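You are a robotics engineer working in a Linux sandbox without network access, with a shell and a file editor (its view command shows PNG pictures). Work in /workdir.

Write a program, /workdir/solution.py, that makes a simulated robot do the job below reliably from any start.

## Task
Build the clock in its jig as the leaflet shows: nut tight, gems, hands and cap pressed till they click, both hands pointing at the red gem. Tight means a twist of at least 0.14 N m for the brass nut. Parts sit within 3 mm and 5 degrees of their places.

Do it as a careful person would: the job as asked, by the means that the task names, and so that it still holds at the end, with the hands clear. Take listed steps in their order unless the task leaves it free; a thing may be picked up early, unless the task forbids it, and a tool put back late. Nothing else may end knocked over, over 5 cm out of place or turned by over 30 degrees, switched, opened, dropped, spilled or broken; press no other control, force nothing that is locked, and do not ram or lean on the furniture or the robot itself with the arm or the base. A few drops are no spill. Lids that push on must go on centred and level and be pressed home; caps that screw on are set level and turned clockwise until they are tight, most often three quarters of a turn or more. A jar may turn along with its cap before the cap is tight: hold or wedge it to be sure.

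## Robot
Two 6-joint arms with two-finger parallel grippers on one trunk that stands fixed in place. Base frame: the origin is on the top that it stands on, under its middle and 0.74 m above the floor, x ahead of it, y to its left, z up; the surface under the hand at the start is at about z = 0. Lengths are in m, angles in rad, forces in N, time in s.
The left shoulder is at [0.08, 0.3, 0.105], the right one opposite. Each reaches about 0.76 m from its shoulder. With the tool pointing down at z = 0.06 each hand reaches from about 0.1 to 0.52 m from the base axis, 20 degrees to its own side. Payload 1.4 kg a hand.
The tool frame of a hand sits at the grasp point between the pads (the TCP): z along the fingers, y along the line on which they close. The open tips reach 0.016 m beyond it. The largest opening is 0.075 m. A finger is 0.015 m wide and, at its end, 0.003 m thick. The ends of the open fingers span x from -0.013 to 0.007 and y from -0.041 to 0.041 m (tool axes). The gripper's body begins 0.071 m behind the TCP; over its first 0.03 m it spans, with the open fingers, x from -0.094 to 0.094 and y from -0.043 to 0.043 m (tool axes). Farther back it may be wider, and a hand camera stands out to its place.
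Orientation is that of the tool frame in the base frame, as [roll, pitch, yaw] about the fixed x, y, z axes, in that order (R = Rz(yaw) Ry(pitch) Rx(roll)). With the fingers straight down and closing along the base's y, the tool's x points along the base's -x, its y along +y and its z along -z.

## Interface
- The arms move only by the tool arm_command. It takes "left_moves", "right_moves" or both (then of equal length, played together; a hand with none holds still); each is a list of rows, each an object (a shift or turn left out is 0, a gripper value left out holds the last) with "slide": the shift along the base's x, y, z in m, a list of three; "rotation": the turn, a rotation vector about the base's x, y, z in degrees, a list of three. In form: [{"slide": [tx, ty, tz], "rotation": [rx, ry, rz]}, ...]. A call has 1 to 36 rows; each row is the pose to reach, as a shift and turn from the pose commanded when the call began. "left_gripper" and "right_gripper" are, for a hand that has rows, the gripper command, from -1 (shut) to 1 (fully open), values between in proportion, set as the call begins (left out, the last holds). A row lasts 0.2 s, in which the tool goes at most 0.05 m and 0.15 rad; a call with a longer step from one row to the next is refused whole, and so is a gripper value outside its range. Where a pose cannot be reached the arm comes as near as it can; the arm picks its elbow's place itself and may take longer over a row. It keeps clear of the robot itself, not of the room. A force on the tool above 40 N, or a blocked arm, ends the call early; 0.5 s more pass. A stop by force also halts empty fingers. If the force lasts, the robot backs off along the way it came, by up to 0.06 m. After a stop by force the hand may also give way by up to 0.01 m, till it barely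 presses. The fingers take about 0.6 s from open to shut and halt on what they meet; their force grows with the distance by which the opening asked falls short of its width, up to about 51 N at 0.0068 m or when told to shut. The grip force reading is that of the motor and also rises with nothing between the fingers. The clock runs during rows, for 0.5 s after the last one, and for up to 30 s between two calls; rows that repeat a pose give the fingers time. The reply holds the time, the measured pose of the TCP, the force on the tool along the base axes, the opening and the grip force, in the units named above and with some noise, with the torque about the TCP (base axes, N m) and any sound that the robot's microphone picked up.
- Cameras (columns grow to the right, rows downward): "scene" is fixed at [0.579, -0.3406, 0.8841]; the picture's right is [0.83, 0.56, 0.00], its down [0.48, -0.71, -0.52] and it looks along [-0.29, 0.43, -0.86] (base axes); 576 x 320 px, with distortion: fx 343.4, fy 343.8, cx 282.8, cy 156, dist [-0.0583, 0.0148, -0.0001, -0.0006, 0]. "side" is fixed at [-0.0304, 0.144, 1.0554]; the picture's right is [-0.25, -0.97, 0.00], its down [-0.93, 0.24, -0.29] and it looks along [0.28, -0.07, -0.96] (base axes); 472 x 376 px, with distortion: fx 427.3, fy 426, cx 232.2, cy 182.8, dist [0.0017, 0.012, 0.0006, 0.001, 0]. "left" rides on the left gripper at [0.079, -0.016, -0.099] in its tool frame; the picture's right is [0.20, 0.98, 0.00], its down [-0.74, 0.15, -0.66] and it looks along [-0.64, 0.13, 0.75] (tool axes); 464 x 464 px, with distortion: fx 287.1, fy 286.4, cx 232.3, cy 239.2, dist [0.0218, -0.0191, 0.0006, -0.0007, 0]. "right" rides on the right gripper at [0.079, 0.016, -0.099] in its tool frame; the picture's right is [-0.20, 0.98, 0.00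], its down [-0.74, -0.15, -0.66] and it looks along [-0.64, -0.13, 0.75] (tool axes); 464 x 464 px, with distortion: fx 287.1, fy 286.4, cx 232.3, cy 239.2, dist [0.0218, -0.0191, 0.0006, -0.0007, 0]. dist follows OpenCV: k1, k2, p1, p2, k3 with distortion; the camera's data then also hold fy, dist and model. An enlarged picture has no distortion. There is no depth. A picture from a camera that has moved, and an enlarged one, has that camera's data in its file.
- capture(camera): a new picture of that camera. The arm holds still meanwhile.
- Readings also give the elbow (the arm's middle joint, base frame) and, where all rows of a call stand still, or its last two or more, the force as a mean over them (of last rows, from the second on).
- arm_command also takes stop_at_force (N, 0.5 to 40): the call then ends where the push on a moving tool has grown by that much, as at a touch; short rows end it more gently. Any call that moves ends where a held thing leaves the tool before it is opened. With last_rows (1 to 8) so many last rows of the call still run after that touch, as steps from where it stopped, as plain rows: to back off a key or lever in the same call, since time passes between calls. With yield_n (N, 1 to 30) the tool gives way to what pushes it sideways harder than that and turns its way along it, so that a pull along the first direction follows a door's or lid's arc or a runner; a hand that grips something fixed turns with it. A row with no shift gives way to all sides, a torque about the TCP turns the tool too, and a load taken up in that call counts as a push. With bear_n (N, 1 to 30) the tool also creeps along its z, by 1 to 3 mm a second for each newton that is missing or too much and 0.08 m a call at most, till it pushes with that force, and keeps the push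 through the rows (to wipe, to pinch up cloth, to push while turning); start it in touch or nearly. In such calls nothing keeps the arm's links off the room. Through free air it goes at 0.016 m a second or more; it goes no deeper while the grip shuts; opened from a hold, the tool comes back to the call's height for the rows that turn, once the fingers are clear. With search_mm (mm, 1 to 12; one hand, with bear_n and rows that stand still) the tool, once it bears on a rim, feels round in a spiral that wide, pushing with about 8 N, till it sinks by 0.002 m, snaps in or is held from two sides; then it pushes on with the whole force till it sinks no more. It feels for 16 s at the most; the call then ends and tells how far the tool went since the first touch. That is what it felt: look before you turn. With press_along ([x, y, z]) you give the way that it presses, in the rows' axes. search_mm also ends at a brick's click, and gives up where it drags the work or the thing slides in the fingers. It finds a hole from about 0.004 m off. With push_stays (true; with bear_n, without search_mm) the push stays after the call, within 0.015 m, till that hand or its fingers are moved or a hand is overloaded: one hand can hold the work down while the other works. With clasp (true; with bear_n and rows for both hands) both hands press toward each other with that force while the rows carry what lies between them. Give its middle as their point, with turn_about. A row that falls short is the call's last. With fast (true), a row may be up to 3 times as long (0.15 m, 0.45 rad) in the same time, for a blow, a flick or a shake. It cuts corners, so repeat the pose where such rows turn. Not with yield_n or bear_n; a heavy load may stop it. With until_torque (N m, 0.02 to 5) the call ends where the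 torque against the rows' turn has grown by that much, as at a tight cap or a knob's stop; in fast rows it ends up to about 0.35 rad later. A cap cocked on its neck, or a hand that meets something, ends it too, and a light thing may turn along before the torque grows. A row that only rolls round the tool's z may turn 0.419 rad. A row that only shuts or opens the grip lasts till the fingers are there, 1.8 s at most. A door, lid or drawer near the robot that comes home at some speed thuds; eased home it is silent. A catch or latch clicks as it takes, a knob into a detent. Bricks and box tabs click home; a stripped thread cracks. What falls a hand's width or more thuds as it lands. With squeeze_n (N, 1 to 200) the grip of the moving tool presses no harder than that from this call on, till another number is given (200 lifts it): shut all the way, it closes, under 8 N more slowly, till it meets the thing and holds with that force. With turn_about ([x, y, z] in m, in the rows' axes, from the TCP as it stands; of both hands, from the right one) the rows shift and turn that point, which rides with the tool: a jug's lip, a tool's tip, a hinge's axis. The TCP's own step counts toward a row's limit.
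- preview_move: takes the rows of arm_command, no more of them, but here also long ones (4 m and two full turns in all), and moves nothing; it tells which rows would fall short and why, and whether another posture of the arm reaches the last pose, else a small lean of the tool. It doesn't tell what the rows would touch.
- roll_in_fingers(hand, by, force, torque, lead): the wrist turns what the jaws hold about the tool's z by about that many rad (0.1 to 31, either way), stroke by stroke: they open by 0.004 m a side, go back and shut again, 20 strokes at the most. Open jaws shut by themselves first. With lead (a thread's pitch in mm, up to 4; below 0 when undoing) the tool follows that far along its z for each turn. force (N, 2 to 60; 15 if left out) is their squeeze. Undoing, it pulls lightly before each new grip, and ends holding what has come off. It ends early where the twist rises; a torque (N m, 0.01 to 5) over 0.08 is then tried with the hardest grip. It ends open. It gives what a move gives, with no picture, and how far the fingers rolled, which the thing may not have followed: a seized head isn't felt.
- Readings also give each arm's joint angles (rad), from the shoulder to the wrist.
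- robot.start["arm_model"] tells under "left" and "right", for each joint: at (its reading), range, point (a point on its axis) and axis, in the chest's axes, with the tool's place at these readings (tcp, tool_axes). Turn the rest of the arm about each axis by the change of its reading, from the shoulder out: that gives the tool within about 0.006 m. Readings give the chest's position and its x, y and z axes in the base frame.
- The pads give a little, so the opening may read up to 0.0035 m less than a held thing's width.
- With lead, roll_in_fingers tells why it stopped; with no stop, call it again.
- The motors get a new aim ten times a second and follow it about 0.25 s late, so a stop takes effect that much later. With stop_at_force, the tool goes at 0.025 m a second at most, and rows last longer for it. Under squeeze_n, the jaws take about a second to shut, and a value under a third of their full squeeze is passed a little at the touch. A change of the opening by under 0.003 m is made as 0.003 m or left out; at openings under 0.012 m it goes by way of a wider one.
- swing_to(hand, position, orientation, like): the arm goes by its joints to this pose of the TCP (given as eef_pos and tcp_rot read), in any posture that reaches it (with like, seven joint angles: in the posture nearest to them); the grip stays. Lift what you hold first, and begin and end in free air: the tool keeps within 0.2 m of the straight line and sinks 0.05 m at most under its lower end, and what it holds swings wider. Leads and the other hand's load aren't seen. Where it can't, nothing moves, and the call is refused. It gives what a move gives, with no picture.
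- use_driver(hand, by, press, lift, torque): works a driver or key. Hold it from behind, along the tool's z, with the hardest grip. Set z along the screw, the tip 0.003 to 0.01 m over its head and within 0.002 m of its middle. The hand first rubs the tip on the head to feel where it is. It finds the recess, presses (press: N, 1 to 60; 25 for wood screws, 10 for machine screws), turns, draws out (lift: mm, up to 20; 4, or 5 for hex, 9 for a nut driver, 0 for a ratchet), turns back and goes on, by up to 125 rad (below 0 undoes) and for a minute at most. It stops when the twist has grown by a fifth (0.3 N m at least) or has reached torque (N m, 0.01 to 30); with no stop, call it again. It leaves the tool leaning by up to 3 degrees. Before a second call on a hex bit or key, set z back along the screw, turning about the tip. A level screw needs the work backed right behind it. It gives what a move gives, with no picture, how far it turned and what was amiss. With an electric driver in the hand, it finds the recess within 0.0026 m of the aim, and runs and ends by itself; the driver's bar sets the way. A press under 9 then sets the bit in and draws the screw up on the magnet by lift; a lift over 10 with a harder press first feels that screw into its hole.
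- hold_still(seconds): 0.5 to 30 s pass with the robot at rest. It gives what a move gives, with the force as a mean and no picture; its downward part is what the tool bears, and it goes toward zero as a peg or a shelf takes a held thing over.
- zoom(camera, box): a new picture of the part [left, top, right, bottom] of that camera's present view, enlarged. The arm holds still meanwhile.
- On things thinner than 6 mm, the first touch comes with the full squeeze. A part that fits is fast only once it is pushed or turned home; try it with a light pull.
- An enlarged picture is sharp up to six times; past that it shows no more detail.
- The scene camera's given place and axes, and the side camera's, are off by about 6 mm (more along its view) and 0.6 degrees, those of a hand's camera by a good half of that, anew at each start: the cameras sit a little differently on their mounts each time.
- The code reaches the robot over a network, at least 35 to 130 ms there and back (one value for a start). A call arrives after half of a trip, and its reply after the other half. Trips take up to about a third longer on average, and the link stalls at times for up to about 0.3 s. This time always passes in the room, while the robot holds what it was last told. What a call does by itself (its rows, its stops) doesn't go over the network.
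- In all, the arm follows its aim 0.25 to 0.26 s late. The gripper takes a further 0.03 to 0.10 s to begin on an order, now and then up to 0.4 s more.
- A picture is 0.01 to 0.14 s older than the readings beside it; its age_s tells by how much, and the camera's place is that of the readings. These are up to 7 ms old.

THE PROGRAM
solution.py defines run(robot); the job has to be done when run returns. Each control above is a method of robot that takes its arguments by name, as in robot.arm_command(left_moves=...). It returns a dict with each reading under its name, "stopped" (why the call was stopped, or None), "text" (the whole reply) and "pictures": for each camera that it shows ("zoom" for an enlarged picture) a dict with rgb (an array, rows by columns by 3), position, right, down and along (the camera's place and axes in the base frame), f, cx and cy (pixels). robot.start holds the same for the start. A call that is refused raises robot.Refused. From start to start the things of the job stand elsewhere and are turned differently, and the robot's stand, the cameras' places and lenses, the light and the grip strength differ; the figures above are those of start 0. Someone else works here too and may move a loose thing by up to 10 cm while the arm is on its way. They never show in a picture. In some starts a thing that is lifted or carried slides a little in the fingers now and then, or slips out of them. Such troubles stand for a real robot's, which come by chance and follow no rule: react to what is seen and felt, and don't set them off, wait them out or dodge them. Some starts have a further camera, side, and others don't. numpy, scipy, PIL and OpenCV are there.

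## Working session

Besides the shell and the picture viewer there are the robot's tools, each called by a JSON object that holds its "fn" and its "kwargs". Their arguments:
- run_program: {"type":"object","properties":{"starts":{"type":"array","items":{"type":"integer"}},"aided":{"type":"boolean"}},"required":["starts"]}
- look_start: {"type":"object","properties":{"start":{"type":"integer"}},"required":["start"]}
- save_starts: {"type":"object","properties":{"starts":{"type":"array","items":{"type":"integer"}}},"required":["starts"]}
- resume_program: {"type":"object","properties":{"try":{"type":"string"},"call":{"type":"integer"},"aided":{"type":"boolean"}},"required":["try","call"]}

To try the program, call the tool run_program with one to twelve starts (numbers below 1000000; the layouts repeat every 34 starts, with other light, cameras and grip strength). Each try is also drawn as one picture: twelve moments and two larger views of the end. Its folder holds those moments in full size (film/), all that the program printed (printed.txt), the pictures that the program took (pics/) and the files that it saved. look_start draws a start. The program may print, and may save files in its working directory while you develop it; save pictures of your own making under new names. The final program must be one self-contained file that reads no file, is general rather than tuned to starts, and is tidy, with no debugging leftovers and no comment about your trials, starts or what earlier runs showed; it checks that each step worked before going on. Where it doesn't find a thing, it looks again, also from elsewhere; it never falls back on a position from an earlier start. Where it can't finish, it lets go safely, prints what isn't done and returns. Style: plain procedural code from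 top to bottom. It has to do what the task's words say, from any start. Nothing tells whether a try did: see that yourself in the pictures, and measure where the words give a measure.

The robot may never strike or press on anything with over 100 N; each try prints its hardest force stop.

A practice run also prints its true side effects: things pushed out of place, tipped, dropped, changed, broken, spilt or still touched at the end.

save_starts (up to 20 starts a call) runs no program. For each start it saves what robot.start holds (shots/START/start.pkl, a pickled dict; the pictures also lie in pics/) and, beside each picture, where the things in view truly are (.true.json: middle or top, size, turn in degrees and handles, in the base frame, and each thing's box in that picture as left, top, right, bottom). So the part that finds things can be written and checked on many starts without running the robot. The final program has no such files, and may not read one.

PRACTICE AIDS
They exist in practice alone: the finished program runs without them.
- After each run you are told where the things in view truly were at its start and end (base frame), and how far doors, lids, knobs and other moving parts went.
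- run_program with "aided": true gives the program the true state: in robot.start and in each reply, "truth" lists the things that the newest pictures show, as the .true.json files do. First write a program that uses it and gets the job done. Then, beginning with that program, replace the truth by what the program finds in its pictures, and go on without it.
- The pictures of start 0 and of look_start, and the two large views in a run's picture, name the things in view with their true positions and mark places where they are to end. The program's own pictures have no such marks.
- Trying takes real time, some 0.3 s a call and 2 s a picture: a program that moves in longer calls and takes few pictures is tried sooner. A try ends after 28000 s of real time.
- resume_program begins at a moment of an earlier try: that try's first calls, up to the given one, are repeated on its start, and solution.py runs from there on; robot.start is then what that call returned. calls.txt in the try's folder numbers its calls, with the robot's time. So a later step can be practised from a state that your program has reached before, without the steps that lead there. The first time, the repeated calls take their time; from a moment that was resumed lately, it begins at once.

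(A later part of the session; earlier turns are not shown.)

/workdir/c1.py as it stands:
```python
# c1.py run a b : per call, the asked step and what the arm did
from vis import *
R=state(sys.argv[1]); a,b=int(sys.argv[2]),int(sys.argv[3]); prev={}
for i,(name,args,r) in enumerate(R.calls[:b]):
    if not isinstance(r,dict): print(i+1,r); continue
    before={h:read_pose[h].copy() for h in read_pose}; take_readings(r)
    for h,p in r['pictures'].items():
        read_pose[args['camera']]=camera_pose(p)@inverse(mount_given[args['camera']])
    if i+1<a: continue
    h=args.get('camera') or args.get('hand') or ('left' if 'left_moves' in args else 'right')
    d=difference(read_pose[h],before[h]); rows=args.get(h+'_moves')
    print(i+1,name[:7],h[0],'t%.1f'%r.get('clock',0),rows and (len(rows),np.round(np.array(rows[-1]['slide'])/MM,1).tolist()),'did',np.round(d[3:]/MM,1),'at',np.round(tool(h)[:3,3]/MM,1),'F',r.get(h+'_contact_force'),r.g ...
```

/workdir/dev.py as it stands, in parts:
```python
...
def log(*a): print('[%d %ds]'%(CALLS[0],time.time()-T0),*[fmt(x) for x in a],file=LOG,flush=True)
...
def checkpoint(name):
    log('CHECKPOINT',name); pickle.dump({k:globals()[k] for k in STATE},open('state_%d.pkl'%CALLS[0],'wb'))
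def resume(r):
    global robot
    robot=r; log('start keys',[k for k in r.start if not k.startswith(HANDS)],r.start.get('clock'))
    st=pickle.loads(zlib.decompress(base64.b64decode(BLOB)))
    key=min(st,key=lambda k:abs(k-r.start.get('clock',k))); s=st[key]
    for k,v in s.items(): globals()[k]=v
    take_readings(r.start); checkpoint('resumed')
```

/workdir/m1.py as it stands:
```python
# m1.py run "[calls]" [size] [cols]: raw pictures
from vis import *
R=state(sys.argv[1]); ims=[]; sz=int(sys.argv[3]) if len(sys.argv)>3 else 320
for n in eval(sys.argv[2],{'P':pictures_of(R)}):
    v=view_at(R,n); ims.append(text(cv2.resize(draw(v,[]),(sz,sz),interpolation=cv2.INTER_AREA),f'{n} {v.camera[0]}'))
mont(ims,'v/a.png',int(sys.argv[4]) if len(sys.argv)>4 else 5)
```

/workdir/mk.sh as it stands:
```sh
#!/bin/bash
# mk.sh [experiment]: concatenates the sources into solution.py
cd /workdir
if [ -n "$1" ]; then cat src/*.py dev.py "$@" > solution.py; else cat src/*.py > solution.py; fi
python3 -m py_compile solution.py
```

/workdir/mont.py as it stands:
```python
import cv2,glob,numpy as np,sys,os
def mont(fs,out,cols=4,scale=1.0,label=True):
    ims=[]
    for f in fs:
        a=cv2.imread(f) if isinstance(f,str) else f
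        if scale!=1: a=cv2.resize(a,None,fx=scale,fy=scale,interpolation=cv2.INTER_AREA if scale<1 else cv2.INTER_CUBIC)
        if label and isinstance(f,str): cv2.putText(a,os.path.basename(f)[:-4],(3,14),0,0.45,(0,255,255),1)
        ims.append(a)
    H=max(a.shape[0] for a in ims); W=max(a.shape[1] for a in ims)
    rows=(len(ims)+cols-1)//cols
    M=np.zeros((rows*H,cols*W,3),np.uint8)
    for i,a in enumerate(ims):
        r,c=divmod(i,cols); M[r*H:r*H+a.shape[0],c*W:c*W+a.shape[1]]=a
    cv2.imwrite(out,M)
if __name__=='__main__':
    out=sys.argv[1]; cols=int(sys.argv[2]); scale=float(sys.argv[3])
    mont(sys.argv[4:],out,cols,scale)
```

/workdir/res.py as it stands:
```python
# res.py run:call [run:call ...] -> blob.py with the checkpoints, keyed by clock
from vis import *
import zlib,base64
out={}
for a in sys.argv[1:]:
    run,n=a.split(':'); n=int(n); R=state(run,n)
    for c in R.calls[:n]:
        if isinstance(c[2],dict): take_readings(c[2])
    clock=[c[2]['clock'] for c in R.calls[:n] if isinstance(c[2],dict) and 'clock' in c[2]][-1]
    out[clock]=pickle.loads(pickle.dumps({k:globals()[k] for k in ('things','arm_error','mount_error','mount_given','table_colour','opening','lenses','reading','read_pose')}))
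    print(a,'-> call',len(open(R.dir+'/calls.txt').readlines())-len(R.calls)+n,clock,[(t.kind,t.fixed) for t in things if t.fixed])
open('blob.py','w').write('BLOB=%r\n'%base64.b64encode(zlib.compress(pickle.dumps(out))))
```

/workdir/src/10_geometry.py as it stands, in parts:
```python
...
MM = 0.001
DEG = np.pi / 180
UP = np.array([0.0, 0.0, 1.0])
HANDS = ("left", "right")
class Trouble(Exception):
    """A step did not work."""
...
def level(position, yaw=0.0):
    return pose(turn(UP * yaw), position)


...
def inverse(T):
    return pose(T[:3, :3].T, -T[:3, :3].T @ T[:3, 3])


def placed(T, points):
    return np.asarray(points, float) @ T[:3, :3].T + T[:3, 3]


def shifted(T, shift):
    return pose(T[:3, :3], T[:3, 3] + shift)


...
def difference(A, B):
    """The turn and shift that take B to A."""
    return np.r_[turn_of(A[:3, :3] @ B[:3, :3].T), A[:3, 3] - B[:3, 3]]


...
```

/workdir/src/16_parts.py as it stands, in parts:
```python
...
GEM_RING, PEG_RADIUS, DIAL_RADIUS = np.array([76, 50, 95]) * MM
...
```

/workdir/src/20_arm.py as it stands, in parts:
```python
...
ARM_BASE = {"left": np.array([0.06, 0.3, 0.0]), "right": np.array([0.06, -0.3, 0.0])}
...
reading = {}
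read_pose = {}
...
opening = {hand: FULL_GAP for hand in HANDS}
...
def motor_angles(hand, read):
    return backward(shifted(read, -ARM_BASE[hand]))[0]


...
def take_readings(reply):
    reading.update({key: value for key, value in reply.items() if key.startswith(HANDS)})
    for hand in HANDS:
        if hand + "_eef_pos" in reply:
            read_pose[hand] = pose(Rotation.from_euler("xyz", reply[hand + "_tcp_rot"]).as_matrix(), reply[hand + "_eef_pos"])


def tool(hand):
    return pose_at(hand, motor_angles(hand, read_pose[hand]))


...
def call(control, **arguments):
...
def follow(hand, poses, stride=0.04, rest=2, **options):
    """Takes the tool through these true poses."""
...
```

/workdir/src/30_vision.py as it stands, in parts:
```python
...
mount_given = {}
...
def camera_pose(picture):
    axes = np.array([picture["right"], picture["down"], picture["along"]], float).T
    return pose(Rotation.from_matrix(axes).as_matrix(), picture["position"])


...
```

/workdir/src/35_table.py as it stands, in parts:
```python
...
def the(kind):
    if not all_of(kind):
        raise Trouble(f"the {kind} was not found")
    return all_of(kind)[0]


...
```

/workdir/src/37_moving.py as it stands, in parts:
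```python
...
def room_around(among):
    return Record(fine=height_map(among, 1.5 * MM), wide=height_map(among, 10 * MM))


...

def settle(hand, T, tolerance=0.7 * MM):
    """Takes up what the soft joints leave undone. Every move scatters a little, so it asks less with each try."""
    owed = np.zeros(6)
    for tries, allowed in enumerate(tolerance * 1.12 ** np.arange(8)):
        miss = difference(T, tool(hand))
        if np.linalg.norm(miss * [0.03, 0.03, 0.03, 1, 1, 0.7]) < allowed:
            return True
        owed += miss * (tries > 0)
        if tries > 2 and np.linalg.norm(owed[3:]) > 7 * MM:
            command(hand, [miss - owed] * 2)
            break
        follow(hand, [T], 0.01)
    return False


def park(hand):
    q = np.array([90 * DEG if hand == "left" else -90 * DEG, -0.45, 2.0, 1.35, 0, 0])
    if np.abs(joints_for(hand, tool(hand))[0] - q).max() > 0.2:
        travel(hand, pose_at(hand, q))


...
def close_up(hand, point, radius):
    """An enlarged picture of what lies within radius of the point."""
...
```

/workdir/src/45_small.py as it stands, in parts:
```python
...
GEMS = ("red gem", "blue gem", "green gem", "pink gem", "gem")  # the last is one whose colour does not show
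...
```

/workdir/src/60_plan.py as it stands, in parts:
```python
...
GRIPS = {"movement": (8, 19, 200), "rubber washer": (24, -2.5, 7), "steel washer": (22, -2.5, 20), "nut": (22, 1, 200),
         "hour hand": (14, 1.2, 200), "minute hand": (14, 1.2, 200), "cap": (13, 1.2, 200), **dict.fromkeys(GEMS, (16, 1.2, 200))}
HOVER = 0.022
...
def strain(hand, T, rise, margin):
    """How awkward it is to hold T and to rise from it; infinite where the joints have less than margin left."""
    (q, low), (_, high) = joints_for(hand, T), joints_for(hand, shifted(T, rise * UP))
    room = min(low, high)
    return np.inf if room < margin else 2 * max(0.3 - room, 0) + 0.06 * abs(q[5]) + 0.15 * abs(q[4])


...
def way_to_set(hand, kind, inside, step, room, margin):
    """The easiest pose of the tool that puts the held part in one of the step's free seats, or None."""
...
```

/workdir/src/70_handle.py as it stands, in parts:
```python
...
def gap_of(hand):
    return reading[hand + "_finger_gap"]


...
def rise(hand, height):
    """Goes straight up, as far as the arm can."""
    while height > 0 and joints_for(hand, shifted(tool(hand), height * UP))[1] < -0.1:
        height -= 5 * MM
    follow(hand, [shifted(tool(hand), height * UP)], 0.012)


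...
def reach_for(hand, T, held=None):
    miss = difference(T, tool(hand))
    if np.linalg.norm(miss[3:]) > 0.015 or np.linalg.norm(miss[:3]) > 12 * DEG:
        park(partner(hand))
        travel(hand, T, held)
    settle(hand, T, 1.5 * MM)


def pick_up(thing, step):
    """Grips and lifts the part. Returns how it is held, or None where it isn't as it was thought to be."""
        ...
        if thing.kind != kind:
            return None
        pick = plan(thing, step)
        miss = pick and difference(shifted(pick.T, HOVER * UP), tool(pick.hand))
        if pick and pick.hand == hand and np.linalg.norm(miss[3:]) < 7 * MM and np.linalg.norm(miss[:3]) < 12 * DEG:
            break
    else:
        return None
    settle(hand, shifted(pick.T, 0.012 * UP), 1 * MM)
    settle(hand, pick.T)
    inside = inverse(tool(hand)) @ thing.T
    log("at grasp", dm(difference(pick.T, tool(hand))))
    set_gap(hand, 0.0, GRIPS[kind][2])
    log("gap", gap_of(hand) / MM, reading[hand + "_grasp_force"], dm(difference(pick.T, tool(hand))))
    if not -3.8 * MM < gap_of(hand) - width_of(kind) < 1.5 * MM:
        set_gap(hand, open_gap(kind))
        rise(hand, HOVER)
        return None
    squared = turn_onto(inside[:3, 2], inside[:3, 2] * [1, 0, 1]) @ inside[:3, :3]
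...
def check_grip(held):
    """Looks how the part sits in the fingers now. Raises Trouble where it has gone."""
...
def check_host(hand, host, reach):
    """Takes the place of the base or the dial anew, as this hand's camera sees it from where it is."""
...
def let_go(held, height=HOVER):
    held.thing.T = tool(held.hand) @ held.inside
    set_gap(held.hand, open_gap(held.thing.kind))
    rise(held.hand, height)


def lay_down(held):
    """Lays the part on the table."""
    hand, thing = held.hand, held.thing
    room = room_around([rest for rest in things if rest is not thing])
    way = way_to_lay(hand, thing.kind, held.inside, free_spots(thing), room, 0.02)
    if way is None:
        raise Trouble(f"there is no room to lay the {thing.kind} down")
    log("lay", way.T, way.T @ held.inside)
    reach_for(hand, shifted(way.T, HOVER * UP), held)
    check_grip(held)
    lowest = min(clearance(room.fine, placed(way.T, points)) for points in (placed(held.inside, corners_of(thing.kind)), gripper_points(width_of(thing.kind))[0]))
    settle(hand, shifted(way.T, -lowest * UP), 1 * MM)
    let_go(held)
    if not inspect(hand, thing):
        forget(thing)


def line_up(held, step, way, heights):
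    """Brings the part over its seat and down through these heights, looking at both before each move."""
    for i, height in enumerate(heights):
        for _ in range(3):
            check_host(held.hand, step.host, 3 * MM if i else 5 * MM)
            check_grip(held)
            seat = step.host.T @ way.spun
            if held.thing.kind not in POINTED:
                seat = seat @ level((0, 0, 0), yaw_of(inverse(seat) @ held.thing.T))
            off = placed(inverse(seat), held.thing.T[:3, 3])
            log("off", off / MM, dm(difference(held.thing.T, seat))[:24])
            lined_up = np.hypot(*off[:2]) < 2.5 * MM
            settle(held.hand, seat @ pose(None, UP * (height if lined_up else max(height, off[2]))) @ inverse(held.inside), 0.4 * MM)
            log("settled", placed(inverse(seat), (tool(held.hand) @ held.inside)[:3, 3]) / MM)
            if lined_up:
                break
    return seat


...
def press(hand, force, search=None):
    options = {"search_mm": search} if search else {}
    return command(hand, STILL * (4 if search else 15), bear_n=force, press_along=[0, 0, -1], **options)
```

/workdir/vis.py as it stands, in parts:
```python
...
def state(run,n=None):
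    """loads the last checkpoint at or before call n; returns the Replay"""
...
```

```bash
cd /workdir && cat runs/023_start0/log.txt | cut -c1-330; python3 j1.py 023_start0 left 14 44
```

```text
[0 59s] start keys ['stopped', 'text', 'clock', 'chest position', 'chest axes', 'pictures', 'arm_model'] 643.5
[0 59s] CHECKPOINT resumed
[15 73s] far 1 2 rms [1.1, 1.6, 3.0] [4.1, 4.0, 1.4, 1.7, 0.9, 3.3, 6.1, 2.7, 3.0, 6.1, 2.0, 3.5]
[29 90s] far 6 1 rms [1.0, 2.0, 3.3] [0.9, 0.7, 6.3, 1.8, 8.1, 2.8, 3.2, 4.1, 2.1, 5.8, 1.5, 0.9]
[43 114s] far 6 5 rms [0.8, 1.7, 3.5] [3.6, 1.7, 4.2, 0.9, 2.8, 3.3, 7.1, 0.5, 0.7, 4.9, 2.4, 7.3]
[58 129s] mid 1 2 rms [0.7, 0.8, 1.0] [1.4, 1.1, 2.0, 1.0, 1.2, 0.7, 0.8, 2.8, 1.9, 1.3, 1.6, 0.9]
[72 147s] mid 6 1 rms [0.8, 0.6, 1.2] [1.0, 1.4, 2.5, 1.2, 1.7, 1.0, 1.7, 1.6, 0.9, 2.0, 2.2, 0.8]
[86 171s] mid 6 5 rms [0.8, 0.5, 0.7] [0.2, 1.0, 0.7, 1.4, 0.8, 1.2, 1.7, 1.8, 1.0, 1.2, 1.2, 1.0]
15 3 dq   -0.01    0.09    0.03   -0.36    0.11   -0.02   err   0.02  -0.20  -0.32   0.79  -0.38   0.64
16 7 dq    0.09   -0.20    0.84   -0.43    0.06    0.10   err  -0.08  -0.01  -0.09   0.58  -0.32   0.55
17 7 dq    0.18   -0.67    0.79   -0.31   -0.10    0.01   err  -0.03   0.03  -0.17   0.68  -0.34   0.54
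18 7 dq    0.09   -0.35    0.35   -0.08   -0.05   -0.11   err  -0.02   0.03   0.05   0.44  -0.27   0.65
19 7 dq   -0.25   -0.22    0.45   -0.20    0.06    0.09   err   0.05   0.02  -0.01   0.48  -0.29   0.62
20 7 dq    0.10    1.31   -2.75    1.48   -0.07   -0.11   err   0.03  -0.97   0.94  -0.90  -0.18   0.74
21 7 dq   -0.14    0.89   -0.34    0.87   -0.03    0.02   err   0.11  -0.58  -0.05  -0.33  -0.26   0.60
22 7 dq    0.03   -1.18    2.65   -1.43    0.03    0.05   err   0.08  -0.31   0.53   0.21  -0.32   0.57
23 7 dq   -0.16   -0.45   -0.44   -0.51    0.15    0.19   err   0.11   0.23  -0.76   0.76  -0.44   0.38
24 7 dq    0.21   -0.57    1.75   -0.97   -0.00   -0.01   err   0.04  -0.05   0.12   0.52  -0.46   0.37
25 7 dq    0.10    0.06   -0.95    0.53    0.00   -0.02   err  -0.04   0.04  -0.41   0.24  -0.28   0.46
26 7 dq   -0.12   -0.05    0.26    0.51   -0.08    0.08   err  -0.06  -0.13   0.27  -0.13  -0.21   0.40
27 7 dq    0.21    1.01   -1.59    0.45   -0.17   -0.11   err  -0.13  -0.45  -0.16  -0.10  -0.03   0.48
28 7 dq   -0.09    0.24   -0.19    0.67   -0.10    0.06   err  -0.02  -0.59   0.34  -0.67  -0.01   0.51
29 7 dq   -0.14    0.74   -0.94    0.40   -0.01   -0.00   err  -0.04  -0.29  -0.48   0.10  -0.04   0.46
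30 11 dq    0.27   -1.31    2.47   -1.41   -0.09   -0.17   err  -0.00   0.24  -0.33   0.71   0.01   0.62
31 11 dq   -0.19   -0.56   -0.46   -0.26    0.02   -0.03   err  -0.08  -0.19   0.60  -0.06   0.12   0.61
32 11 dq    0.20    0.68   -1.21    0.79   -0.17   -0.10   err  -0.07  -0.68   0.98  -0.67   0.20   0.71
33 11 dq   -0.15   -0.19    1.59   -0.67   -0.01    0.01   err   0.06  -0.59   0.64  -0.07   0.13   0.64
34 11 dq   -0.17    0.46   -0.96    0.13    0.08    0.11   err   0.01  -0.47  -0.14   0.05   0.12   0.61
35 11 dq    0.09    0.38   -0.88    1.05   -0.01   -0.00   err  -0.02  -0.88   0.87  -0.98   0.09   0.55
36 11 dq    0.03   -0.34    0.23    0.55    0.02    0.05   err  -0.16  -0.47   0.60  -0.76   0.23   0.60
37 11 dq    0.11    0.39   -0.27   -0.49   -0.12   -0.03   err  -0.07  -0.35  -0.38   0.18   0.26   0.66
38 11 dq    0.18   -0.21    0.86   -0.73   -0.16   -0.28   err  -0.12  -0.09   0.17   0.54   0.32   0.84
39 11 dq   -0.20   -0.49   -0.64   -0.03    0.05    0.04   err  -0.11  -0.17   0.38   0.26   0.27   0.76
40 11 dq   -0.02   -0.11    0.65   -0.39    0.06    0.08   err  -0.02  -0.26   0.62   0.07   0.17   0.62
41 11 dq   -0.08    0.78   -1.95    1.21    0.10    0.14   err  -0.00  -0.84   1.13  -0.99   0.13   0.52
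42 11 dq    0.10    0.94   -0.10    0.28   -0.02   -0.01   err  -0.02  -1.13   1.16  -0.88   0.15   0.57
43 11 dq    0.13   -1.93    3.50   -1.42   -0.07   -0.14   err  -0.04  -0.14   0.47   0.22   0.16   0.68
44 20 dq   36.72  -28.60   28.97   28.80    0.37    2.74   err   0.04  -0.03  -0.35   0.01  -0.28  -0.25
```

```bash
cd /workdir && python3 j1.py 023_start0 left 58 80; cat > j2.py <<'EOF'
from j1 import *
import glob
rows=[]
for run in ('010_start0','010_start6','011_start0','017_start0','018_start0','019_start0','022_start0','023_start0','016_start0'):
    R=state(run); take_readings(R.start)
    for i,(name,args,r) in enumerate(R.calls):
        if not isinstance(r,dict): continue
        before={h:read_pose[h].copy() for h in HANDS}; take_readings(r)
        for h,p in r['pictures'].items(): read_pose[args['camera']]=camera_pose(p)@inverse(mount_given[args['camera']])
        for h in HANDS:
            m=args.get(h+'_moves')
            if m and not r['stopped'] and 'bear_n' not in args and 0.2*MM<np.linalg.norm(m[-1]['slide'])<8*MM:
                e=(read_pose[h]-before[h])[:3,3]-m[-1]['slide']; T=read_pose[h]
                rows.append((np.linalg.norm((T[:3,3]-ARM_BASE[h])[:2]),motor_angles(h,T)[2],np.linalg.norm(e)/MM,abs(e[2])/MM))
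a=np.array(rows)
for lo in np.arange(0.2,0.6,0.04):
    s=a[(a[:,0]>lo)&(a[:,0]<=lo+.04)]
    if len(s): print('reach %.2f n=%d med %.1f rms %.1f z %.1f  elbow %.2f'%(lo,len(s),np.median(s[:,2]),np.sqrt((s[:,2]**2).mean()),np.sqrt((s[:,3]**2).mean()),s[:,1].mean()))
for lo in np.arange(0.4,2.2,0.2):
    s=a[(a[:,1]>lo)&(a[:,1]<=lo+.2)]
    if len(s): print('elbow %.2f n=%d med %.1f rms %.1f reach %.2f'%(lo,len(s),np.median(s[:,2]),np.sqrt((s[:,2]**2).mean()),s[:,0].mean()))
EOF
python3 j2.py
```

```text
59 7 dq   -0.45    0.01    0.04   -0.03   -0.00    0.34   err   0.02  -0.42  -0.34   0.17  -0.06   0.56
60 7 dq   -0.06    0.34   -0.43    0.06    0.00    0.23   err   0.05  -0.51  -0.06   0.18   0.05   0.35
61 7 dq   -0.08   -0.61    0.93   -0.52   -0.11    0.25   err   0.04  -0.03  -0.69   0.59   0.03   0.07
62 7 dq    0.04   -0.29   -0.28    0.31    0.02    0.25   err   0.00   0.08  -0.51   0.33   0.04  -0.06
63 7 dq    0.14    0.47   -0.19   -0.30   -0.00    0.03   err   0.00  -0.27  -0.31   0.62   0.03  -0.18
64 7 dq    0.43    0.93   -0.94   -0.13    0.01   -0.31   err  -0.01  -0.19  -0.60   0.68   0.03   0.17
65 7 dq   -0.59   -1.03    1.73   -0.57   -0.01    0.25   err   0.08  -0.04  -0.42   0.55   0.03   0.01
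66 7 dq   -0.08    0.24   -1.66    1.22    0.00    0.14   err   0.03  -0.20  -0.42   0.35   0.12  -0.11
67 7 dq   -0.29    0.82   -0.51    0.05   -0.10    0.47   err   0.02  -0.60  -0.17   0.37   0.17  -0.28
68 7 dq    0.45   -1.08    1.75   -0.53   -0.04   -0.27   err  -0.09  -0.04  -0.54   0.72   0.16  -0.06
69 7 dq   -0.06    0.50   -1.65    0.61    0.01   -0.06   err  -0.01  -0.30  -0.29   0.24   0.10  -0.03
70 7 dq    0.10    0.70   -0.36    0.16    0.06   -0.20   err  -0.06  -0.79  -0.08   0.14   0.03   0.13
71 7 dq   -0.07   -0.51    1.74   -0.85    0.07   -0.03   err   0.07   0.02  -0.55   0.64   0.00   0.22
72 7 dq   -0.01    0.11   -1.13    0.18    0.03   -0.22   err   0.20  -0.06  -0.32   0.52  -0.10   0.33
73 11 dq   -0.22   -0.38    0.38   -0.02    0.10   -0.00   err   0.24   0.10  -0.51   0.57  -0.19   0.39
74 11 dq   -0.08   -0.58    1.08   -0.53    0.09   -0.03   err   0.09  -0.21  -0.30   0.42  -0.15   0.48
75 11 dq    0.15    0.36   -0.57    0.46   -0.04   -0.09   err   0.05  -0.53   0.06   0.02  -0.10   0.52
76 11 dq    0.09    0.49   -0.97    0.84   -0.05   -0.09   err   0.01  -0.44  -0.13  -0.03  -0.07   0.55
77 11 dq    0.02   -0.24    0.87   -0.50   -0.03   -0.01   err  -0.09  -0.25  -0.44   0.35  -0.07   0.53
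78 11 dq   -0.15   -0.05   -0.30    0.08   -0.01    0.26   err   0.09  -0.21  -0.32   0.35  -0.05   0.40
79 11 dq   -0.15   -0.31    0.31   -0.15   -0.02    0.10   err   0.15   0.07  -0.72   0.61  -0.03   0.29
80 11 dq    0.20    0.10    0.68   -0.93   -0.02   -0.14   err   0.15  -0.06  -0.59   0.74  -0.13   0.34
reach 0.20 n=1 med 0.1 rms 0.1 z 0.1  elbow 2.08
reach 0.24 n=18 med 0.9 rms 1.5 z 1.3  elbow 2.36
reach 0.32 n=95 med 1.1 rms 1.4 z 0.9  elbow 1.60
reach 0.36 n=10 med 1.9 rms 2.0 z 1.5  elbow 1.86
reach 0.40 n=3 med 0.9 rms 1.9 z 0.8  elbow 1.85
reach 0.44 n=5 med 1.2 rms 1.6 z 1.0  elbow 1.23
reach 0.48 n=34 med 1.9 rms 3.1 z 2.1  elbow 0.99
reach 0.52 n=10 med 1.1 rms 1.8 z 1.3  elbow 0.86
reach 0.56 n=44 med 3.0 rms 4.0 z 3.5  elbow 0.91
elbow 0.60 n=2 med 0.9 rms 1.0 reach 0.53
elbow 0.80 n=65 med 2.3 rms 3.6 reach 0.55
elbow 1.00 n=22 med 1.5 rms 3.1 reach 0.52
elbow 1.20 n=4 med 1.3 rms 1.8 reach 0.45
elbow 1.40 n=53 med 1.2 rms 1.4 reach 0.33
elbow 1.60 n=19 med 1.0 rms 1.5 reach 0.33
elbow 1.80 n=37 med 1.1 rms 1.6 reach 0.35
elbow 2.00 n=8 med 0.7 rms 0.9 reach 0.27
```

```bash
cd /workdir && python3 - <<'EOF'
p='src/37_moving.py'; s=open(p).read()
a=s.index('def settle('); b=s.index('def park(')
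s=s[:a]+'''def settle(hand, T, aside, height):
    """Takes up what the soft joints leave undone. Every move scatters a little, so it asks less with each try."""
    for allowed in 1.1 ** np.arange(10):
        miss = difference(T, tool(hand))
        if np.linalg.norm(miss / [3 * DEG, 3 * DEG, 3 * DEG, aside, aside, height]) < allowed:
            return True
        follow(hand, [T], 0.01)
        if np.linalg.norm(reading[hand + "_contact_force"]) > 20:
            raise Trouble(f"something is in the way of the {hand} hand")
    return False


'''+s[b:]
open(p,'w').write(s)
p='src/60_plan.py'; s=open(p).read()
s=s.replace('''    return np.inf if room < margin else 2 * max(0.3 - room, 0) + 0.06 * abs(q[5]) + 0.15 * abs(q[4])''','''    reach = np.linalg.norm((T[:3, 3] - ARM_BASE[hand])[:2])
    return np.inf if room < margin else 2 * max(0.3 - room, 0) + 0.06 * abs(q[5]) + 0.15 * abs(q[4]) + 7 * max(reach - 0.44, 0)''')
s=s.replace('dict.fromkeys(GEMS, (16, 1.2, 200))','dict.fromkeys(GEMS, (16, 1.7, 200))')
open(p,'w').write(s)
p='src/70_handle.py'; s=open(p).read()
s=s.replace('settle(hand, T, 1.5 * MM)','settle(hand, T, 4 * MM, 4 * MM)')
s=s.replace('''    settle(hand, shifted(pick.T, 0.012 * UP), 1 * MM)
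    settle(hand, pick.T)
''','''    settle(hand, shifted(pick.T, 0.012 * UP), 2 * MM, 5 * MM)
    if not settle(hand, pick.T, 1.6 * MM, 0.9 * MM):
        rise(hand, HOVER)
        return None
''')
s=s.replace('settle(hand, shifted(way.T, -lowest * UP), 1 * MM)','settle(hand, shifted(way.T, -lowest * UP), 4 * MM, 1 * MM)')
s=s.replace('@ inverse(held.inside), 0.4 * MM)','@ inverse(held.inside), 0.7 * MM, 1.5 * MM)')
open(p,'w').write(s)
EOF
cat > exp.py <<'EOF'
def run(r):
    resume(r)
    base,dial,nut=the('base'),the('dial'),the('nut'); hand='left'
    for kind,seats,entry in (('red gem',[level([GEM_RING,0,0.004])],0.004),('hour hand',[level(0.014*UP)],0.0205),('minute hand',[level(0.022*UP)],0.0125),('cap',[level(0.030*UP)],0.0045)):
        step=Record(host=dial,seats=seats,entry=entry)
        for k in range(3):
            held=pick_up(the(kind),step); check_grip(held)
            if held.direct: break
            lay_down(held)
        room=room_around([t for t in things if t is not held.thing and (not t.fixed or t is dial)])
        way=way_to_set(held.hand,kind,held.inside,step,room,0.01)
        reach_for(held.hand,shifted(way.T,(entry+0.010)*UP),held)
        seat=line_up(held,step,way,[entry+0.003]); checkpoint(kind+' over'); check_host(held.hand,dial,2*MM); check_grip(held)
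        r=press(held.hand,25,3); log(placed(inverse(seat),(tool(held.hand)@held.inside)[:3,3])/MM,reading[held.hand+'_contact_force']); check_grip(held)
        let_go(held,0.03); held.thing.fixed=True; close_up(held.hand,seat[:3,3],0.03); checkpoint(kind+' on')
EOF
python3 res.py 022_start0:7 && ./mk.sh blob.py exp.py
```

```text
022_start0:7 -> call 307 643.5 [('dial', True), ('rubber washer', True), ('nut', True), ('steel washer', True), ('movement', True)]
```

{"fn": "resume_program", "kwargs": {"try": "022_start0", "call": 307}}

```text
start 0: the program crashed; ended at 675 s after 13 calls; force stops 0; side effects: none; picture: runs/024_start0/film.png
truly, at the start (base frame, m): clock movement middle [0.172, 0.071, 0.027], turned -88.0 degrees; rubber washer middle [0.422, -0.035, 0.02], turned -90.0 degrees; clock dial middle [0.325, 0.429, 0.032], turned -76.0 degrees; steel washer middle [0.422, -0.085, 0.019], turned -90.0 degrees; brass nut middle [0.422, -0.135, 0.022], turned -90.0 degrees; hour hand middle [0.482, -0.048, 0.022], turned 180.0 degrees; minute hand middle [0.482, -0.158, 0.022], turned -180.0 degrees; centre cap middle [0.407, -0.207, 0.014], turned -137.0 degrees; green gem middle [0.292, -0.085, 0.017], turned -90.0 degrees; pink gem middle [0.332, -0.125, 0.017], turned -90.0 degrees; blue gem middle [0.171, -0.041, 0.008], turned 39.0 degrees; green gem middle [0.365, -0.231, 0.008], turned 16.0 degrees; pink gem middle [0.319, -0.276, 0.008], turned -114.0 degrees; blue gem middle [0.332, -0.085, 0.017], turned -90.0 degrees; green gem middle [0.252, -0.125, 0.017], turned -90.0 degrees; pink gem middle [0.292, -0.045, 0.017], turned -90.0 degrees
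truly, at the end (base frame, m): clock movement middle [0.331, 0.13, 0.047], turned -90.0 degrees; clock dial middle [0.337, 0.13, 0.042], turned -90.0 degrees; steel washer middle [0.337, 0.13, 0.045], turned -72.0 degrees; brass nut middle [0.337, 0.13, 0.05], turned -72.0 degrees; hour hand middle [0.483, -0.048, 0.022], turned 179.0 degrees; minute hand middle [0.483, -0.158, 0.022], turned 180.0 degrees; centre cap middle [0.407, -0.207, 0.014], turned -137.0 degrees; green gem middle [0.292, -0.085, 0.017], turned -90.0 degrees; pink gem middle [0.332, -0.125, 0.017], turned -90.0 degrees; blue gem middle [0.171, -0.041, 0.008], turned 39.0 degrees; green gem middle [0.365, -0.231, 0.008], turned 16.0 degrees; pink gem middle [0.319, -0.276, 0.008], turned -114.0 degrees; blue gem middle [0.332, -0.085, 0.017], turned -90.0 degrees; green gem middle [0.252, -0.125, 0.017], turned -90.0 degrees; pink gem middle [0.292, -0.045, 0.017], turned -90.0 degrees; blue gem middle [0.368, -0.1, 0.009], turned -63.0 degrees
Traceback (most recent call last):
  File "solution.py", line 1504, in run
    reach_for(held.hand,shifted(way.T,(entry+0.010)*UP),held)
    ~~~~~~~~~^^^^^^^^^^^^^^^^^^^^^^^^^^^^^^^^^^^^^^^^^^^^^^^^
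  File "solution.py", line 1288, in reach_for
    travel(hand, T, held)
    ~~~~~~^^^^^^^^^^^^^^^
  File "solution.py", line 712, in travel
    follow(hand, joint_way(hand, best[1]) or [T])
    ~~~~~~^^^^^^^^^^^^^^^^^^^^^^^^^^^^^^^^^^^^^^^
  File "solution.py", line 297, in follow
    reply = command(hand, [difference(T, way[first]) for T in way[first + 1:first + 37]], **options)
  File "solution.py", line 279, in command
    raise Trouble(reply["stopped"])
<run_path>.Trouble: stopped in row 6 (right hand): the held thing left the tool; the commanded pose is now the measured one
```

```bash
cd /workdir && cat runs/024_start0/log.txt | cut -c1-330; python3 m1.py 024_start0 "P[-36:]" 220 6
```

```text
[0 0s] start keys ['stopped', 'text', 'clock', 'chest position', 'chest axes', 'pictures', 'arm_model'] 643.5
[0 0s] CHECKPOINT resumed
[0 1s] plan red gem (259.7 -221.4 3.6 y-2.7 t0.1) right (256.4 -224.8 22.4 y-134.9 t150.1) lean 30.0 direct True 1.5
[5 15s] inspect red gem (262.5 -219.9 4.3 y100.3 t2.6) q 0.71 s 0.79 moved [2.6, 1.3, 0.7]
[5 16s] plan red gem (262.5 -219.9 4.3 y100.3 t2.6) right (257.0 -220.2 22.9 y174.8 t148.1) lean 30.0 direct True 1.55
[7 22s] inspect red gem (263.5 -220.1 4.2 y-26.3 t1.8) q 0.7 s 0.83 moved [1.1, -0.0, -0.1]
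[9 25s] at grasp r[0.2, -0.1, 0.3] s[0.2, 0.4, 0.0]
[10 27s] gap 14.4 50.5 r[0.3, 0.0, 0.1] s[0.1, 0.4, -0.1]
[12 29s] in hand red gem q 0.68 s 0.56 r[0.0, -0.2, 0.1] s[-0.4, 0.0, -0.0] [2.6, 0.0, 15.3]
[13 32s]   > arm_command {} {'stopped': 'stopped in row 6 (right hand): the held thing left the tool; the commanded pose is now the measured one', 'stopped in row 6 (right hand)': 'the held thing left the tool; the commanded pose is now the measured one'}
```

```bash
cd /workdir && python3 m1.py 024_start0 "P" 400 3; python3 c1.py 024_start0 8 13 q | cut -c1-250; python3 - <<'EOF'
from vis import *
R=state('024_start0'); rows=R.calls[12][1]['right_moves']
for r in rows[:9]: print(np.round(np.array(r['slide'])/MM),np.round(r['rotation']))
print(R.calls[12][2]['text'][:900])
EOF
```

```text
8 arm_com r t669.4 (3, [1.3, 0.3, -8.0]) did [ 1.4 -0.1 -6.1] at [ 258.3 -219.9   36.7] F [-0.3, -0.6, 1.7]   q [ 0.51 -0.49  2.59  0.53 -0.3  -0.52]
9 arm_com r t670.8 (4, [-0.1, 0.4, -13.8]) did [ -0.4   0.  -13.9] at [ 257.9 -220.1   22.8] F [1.1, -0.3, 0.9]   q [ 0.52 -0.46  2.63  0.46 -0.32 -0.53]
10 arm_com r t672.2 (3, [0.0, 0.0, 0.0]) did [0.1 0.  0.1] at [ 258.  -220.1   22.9] F [-0.3, -1.1, 1.3]  {'squeeze_n': 200, 'right_gripper': -1.0} q [ 0.52 -0.46  2.64  0.46 -0.32 -0.53]
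11 arm_com r t673.5 (4, [-0.0, -0.1, 21.9]) did [ 1.5  0.9 21.3] at [ 259.6 -219.1   44.2] F [1.4, -0.3, -1.5]   q [ 0.52 -0.5   2.57  0.55 -0.32 -0.53]
12 zoom r t0.0 None did [ 0.1  0.5 -0.3] at [ 259.7 -218.6   43.9] F None   q [ 0.52 -0.5   2.57  0.55 -0.32 -0.53]
13 arm_com r t675.3 (24, [139.7, 349.2, 37.8]) did [64.9 80.1 59.5] at [ 324.5 -138.   101.8] F [-1.4, -0.8, -1.0] stopped in row 6 (right hand): the held thing left the tool; the commanded pose is now the measured one  q [ 0.62 -0.17  2.12  0.63 -0.
[13. 15. 13.] [-0.  0.  3.]
[25. 30. 26.] [-0.  0.  6.]
[38. 47. 37.] [-0.  1.  9.]
[50. 64. 48.] [-0.  1. 12.]
[61. 81. 57.] [-0.  1. 15.]
[72. 99. 65.] [-0.  1. 18.]
[ 83. 118.  72.] [-0.  1. 21.]
[ 92. 137.  78.] [-0.  1. 24.]
[102. 156.  82.] [-0.  1. 27.]
clock: 675.3
left_eef_pos: [0.0582, 0.465, 0.1664]
left_tcp_rot: [3.138, 0.25, -1.56]
left_contact_force: [0.8, -0.3, 0.4]
left_wrist_torque: [0.01, -0.02, 0.02]
left_finger_gap: 0.0356
left_grasp_force: 0.0
left_joint angles: [-1.578, -0.45, 0.0, 1.99, 1.351, 1.576, 0.003]
left_elbow: [0.0611, 0.205, 0.343]
right_eef_pos: [0.3336, -0.1353, 0.1056]
right_tcp_rot: [3.119, 0.605, -3.012]
right_contact_force: [-1.4, -0.8, -1.0]
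right_wrist_torque: [0.01, 0.01, -0.04]
right_finger_gap: 0.0
right_grasp_force: 36.4
right_joint angles: [0.618, -0.168, 0.0, 2.119, 0.632, 1.82, 0.408]
right_elbow: [0.041, -0.314, 0.3651]
right joints allow a turn about the tool's z of: [1.571, -2.618]
chest position: [0.0001, -0.0, 0.1049]
chest axes: [[1.0, 0.0, 0.0], [0.0, 1.0, 0.0], [0.0, 0.0, 1.0]]
stopped in row 6 (right hand): the held thing left the tool; the commanded pose is now the measured one
```

View /workdir/v/a.png

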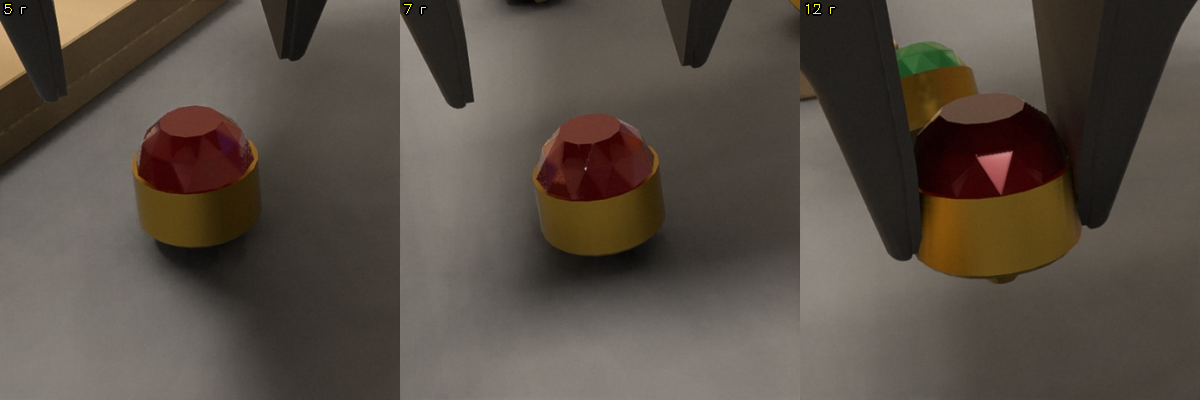

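View /workdir/runs/024_start0/film.png

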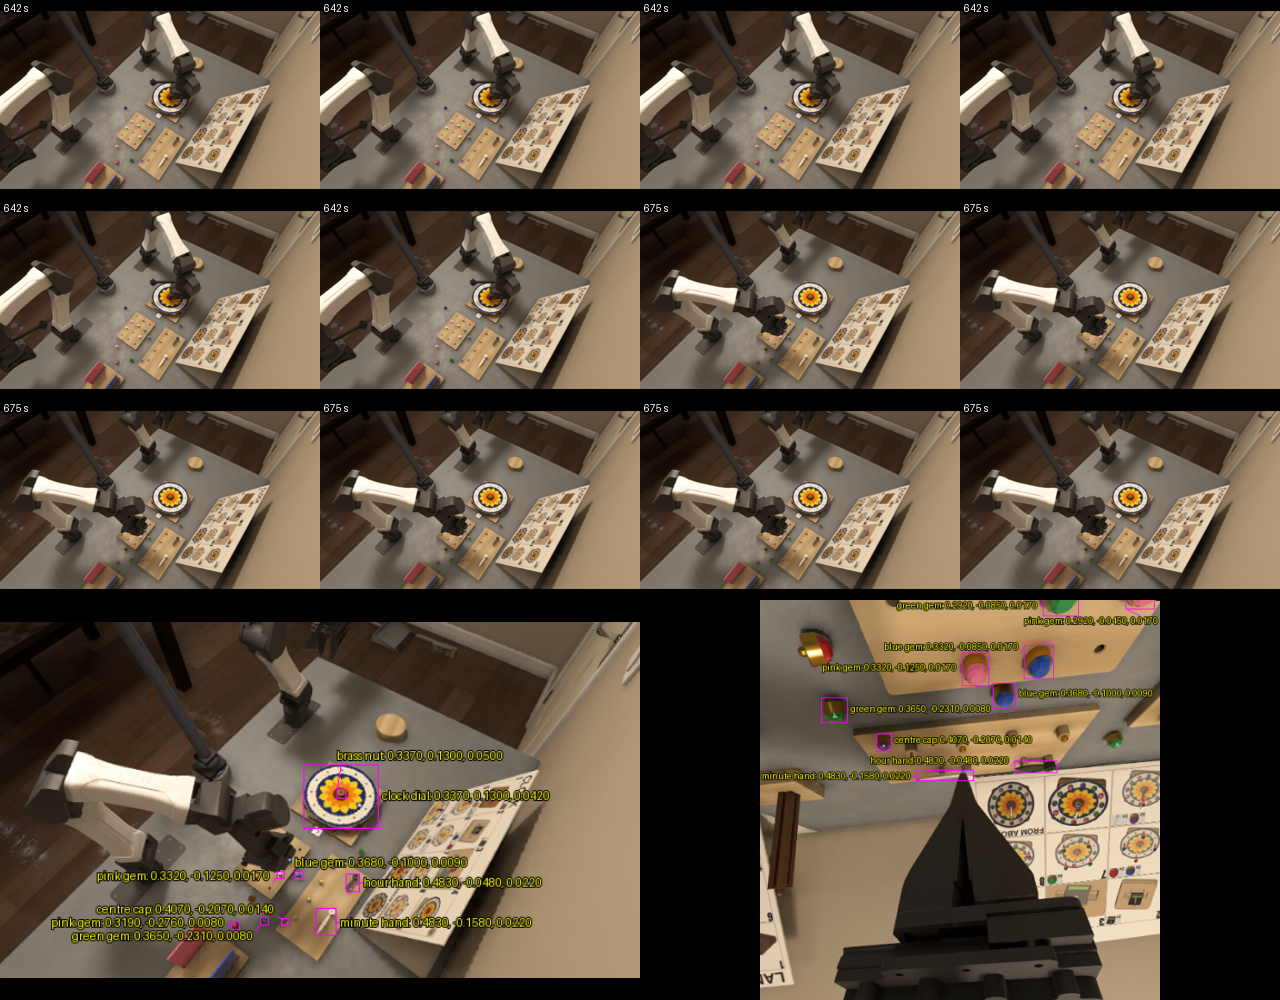

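```bash
cd /workdir && cat > exp.py <<'EOF'
def run(r):
    resume(r); hand='right'; opening[hand]=0
    G=tool(hand); p=placed(G,[0.0026,0,0.0153])
    r=call('hold_still',seconds=4); log(gap_of(hand)/MM); close_up(hand,p,0.02)
    for k in range(4):
        try: follow(hand,[shifted(G,[0.02,0.02,0.015]) if k%2==0 else G],0.02 if k>1 else 0.005)
        except Trouble as e: log(e); break
        log(gap_of(hand)/MM); close_up(hand,placed(tool(hand),[0.0026,0,0.0153]),0.02)
    else:
        follow(hand,[shifted(G,[0.06,0.08,0.07])],0.02); log(gap_of(hand)/MM); close_up(hand,placed(tool(hand),[0.0026,0,0.0153]),0.02)
EOF
python3 res.py 024_start0:11 && ./mk.sh blob.py exp.py
```

```text
024_start0:11 -> call 318 673.5 [('dial', True), ('rubber washer', True), ('nut', True), ('steel washer', True), ('movement', True)]
```

{"fn": "resume_program", "kwargs": {"try": "024_start0", "call": 318}}

```text
start 0: the program ran to its end; ended at 688 s after 12 calls; force stops 0; side effects: clock gem is still touched; picture: runs/025_start0/film.png
truly, at the start (base frame, m): clock movement middle [0.172, 0.071, 0.027], turned -88.0 degrees; rubber washer middle [0.422, -0.035, 0.02], turned -90.0 degrees; clock dial middle [0.325, 0.429, 0.032], turned -76.0 degrees; steel washer middle [0.422, -0.085, 0.019], turned -90.0 degrees; brass nut middle [0.422, -0.135, 0.022], turned -90.0 degrees; hour hand middle [0.482, -0.048, 0.022], turned 180.0 degrees; minute hand middle [0.482, -0.158, 0.022], turned -180.0 degrees; centre cap middle [0.407, -0.207, 0.014], turned -137.0 degrees; green gem middle [0.292, -0.085, 0.017], turned -90.0 degrees; pink gem middle [0.332, -0.125, 0.017], turned -90.0 degrees; blue gem middle [0.171, -0.041, 0.008], turned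 39.0 degrees; green gem middle [0.365, -0.231, 0.008], turned 16.0 degrees; pink gem middle [0.319, -0.276, 0.008], turned -114.0 degrees; blue gem middle [0.332, -0.085, 0.017], turned -90.0 degrees; green gem middle [0.252, -0.125, 0.017], turned -90.0 degrees; pink gem middle [0.292, -0.045, 0.017], turned -90.0 degrees
truly, at the end (base frame, m): clock movement middle [0.331, 0.13, 0.047], turned -90.0 degrees; clock dial middle [0.337, 0.13, 0.042], turned -90.0 degrees; steel washer middle [0.337, 0.13, 0.045], turned -72.0 degrees; brass nut middle [0.337, 0.13, 0.05], turned -72.0 degrees; hour hand middle [0.483, -0.048, 0.022], turned 179.0 degrees; minute hand middle [0.483, -0.158, 0.022], turned 180.0 degrees; centre cap middle [0.407, -0.207, 0.014], turned -137.0 degrees; green gem middle [0.292, -0.085, 0.017], turned -90.0 degrees; pink gem middle [0.332, -0.125, 0.017], turned -90.0 degrees; blue gem middle [0.171, -0.041, 0.008], turned 39.0 degrees; green gem middle [0.365, -0.231, 0.008], turned 16.0 degrees; pink gem middle [0.319, -0.276, 0.008], turned -114.0 degrees; blue gem middle [0.332, -0.085, 0.017], turned -90.0 degrees; green gem middle [0.252, -0.125, 0.017], turned -90.0 degrees; pink gem middle [0.292, -0.045, 0.017], turned -90.0 degrees; blue gem middle [0.368, -0.1, 0.009], turned -63.0 degrees
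```

```bash
cd /workdir && cat runs/025_start0/log.txt | cut -c1-230; python3 m1.py 025_start0 "P" 220 6
```

```text
[0 25s] start keys ['stopped', 'text', 'clock', 'chest position', 'chest axes', 'pictures', 'arm_model'] 673.5
[0 25s] CHECKPOINT resumed
[1 31s] 14.5
[3 34s] 14.5
[5 38s] 14.5
[7 40s] 14.5
[9 42s] 14.5
[11 45s] 14.5
```

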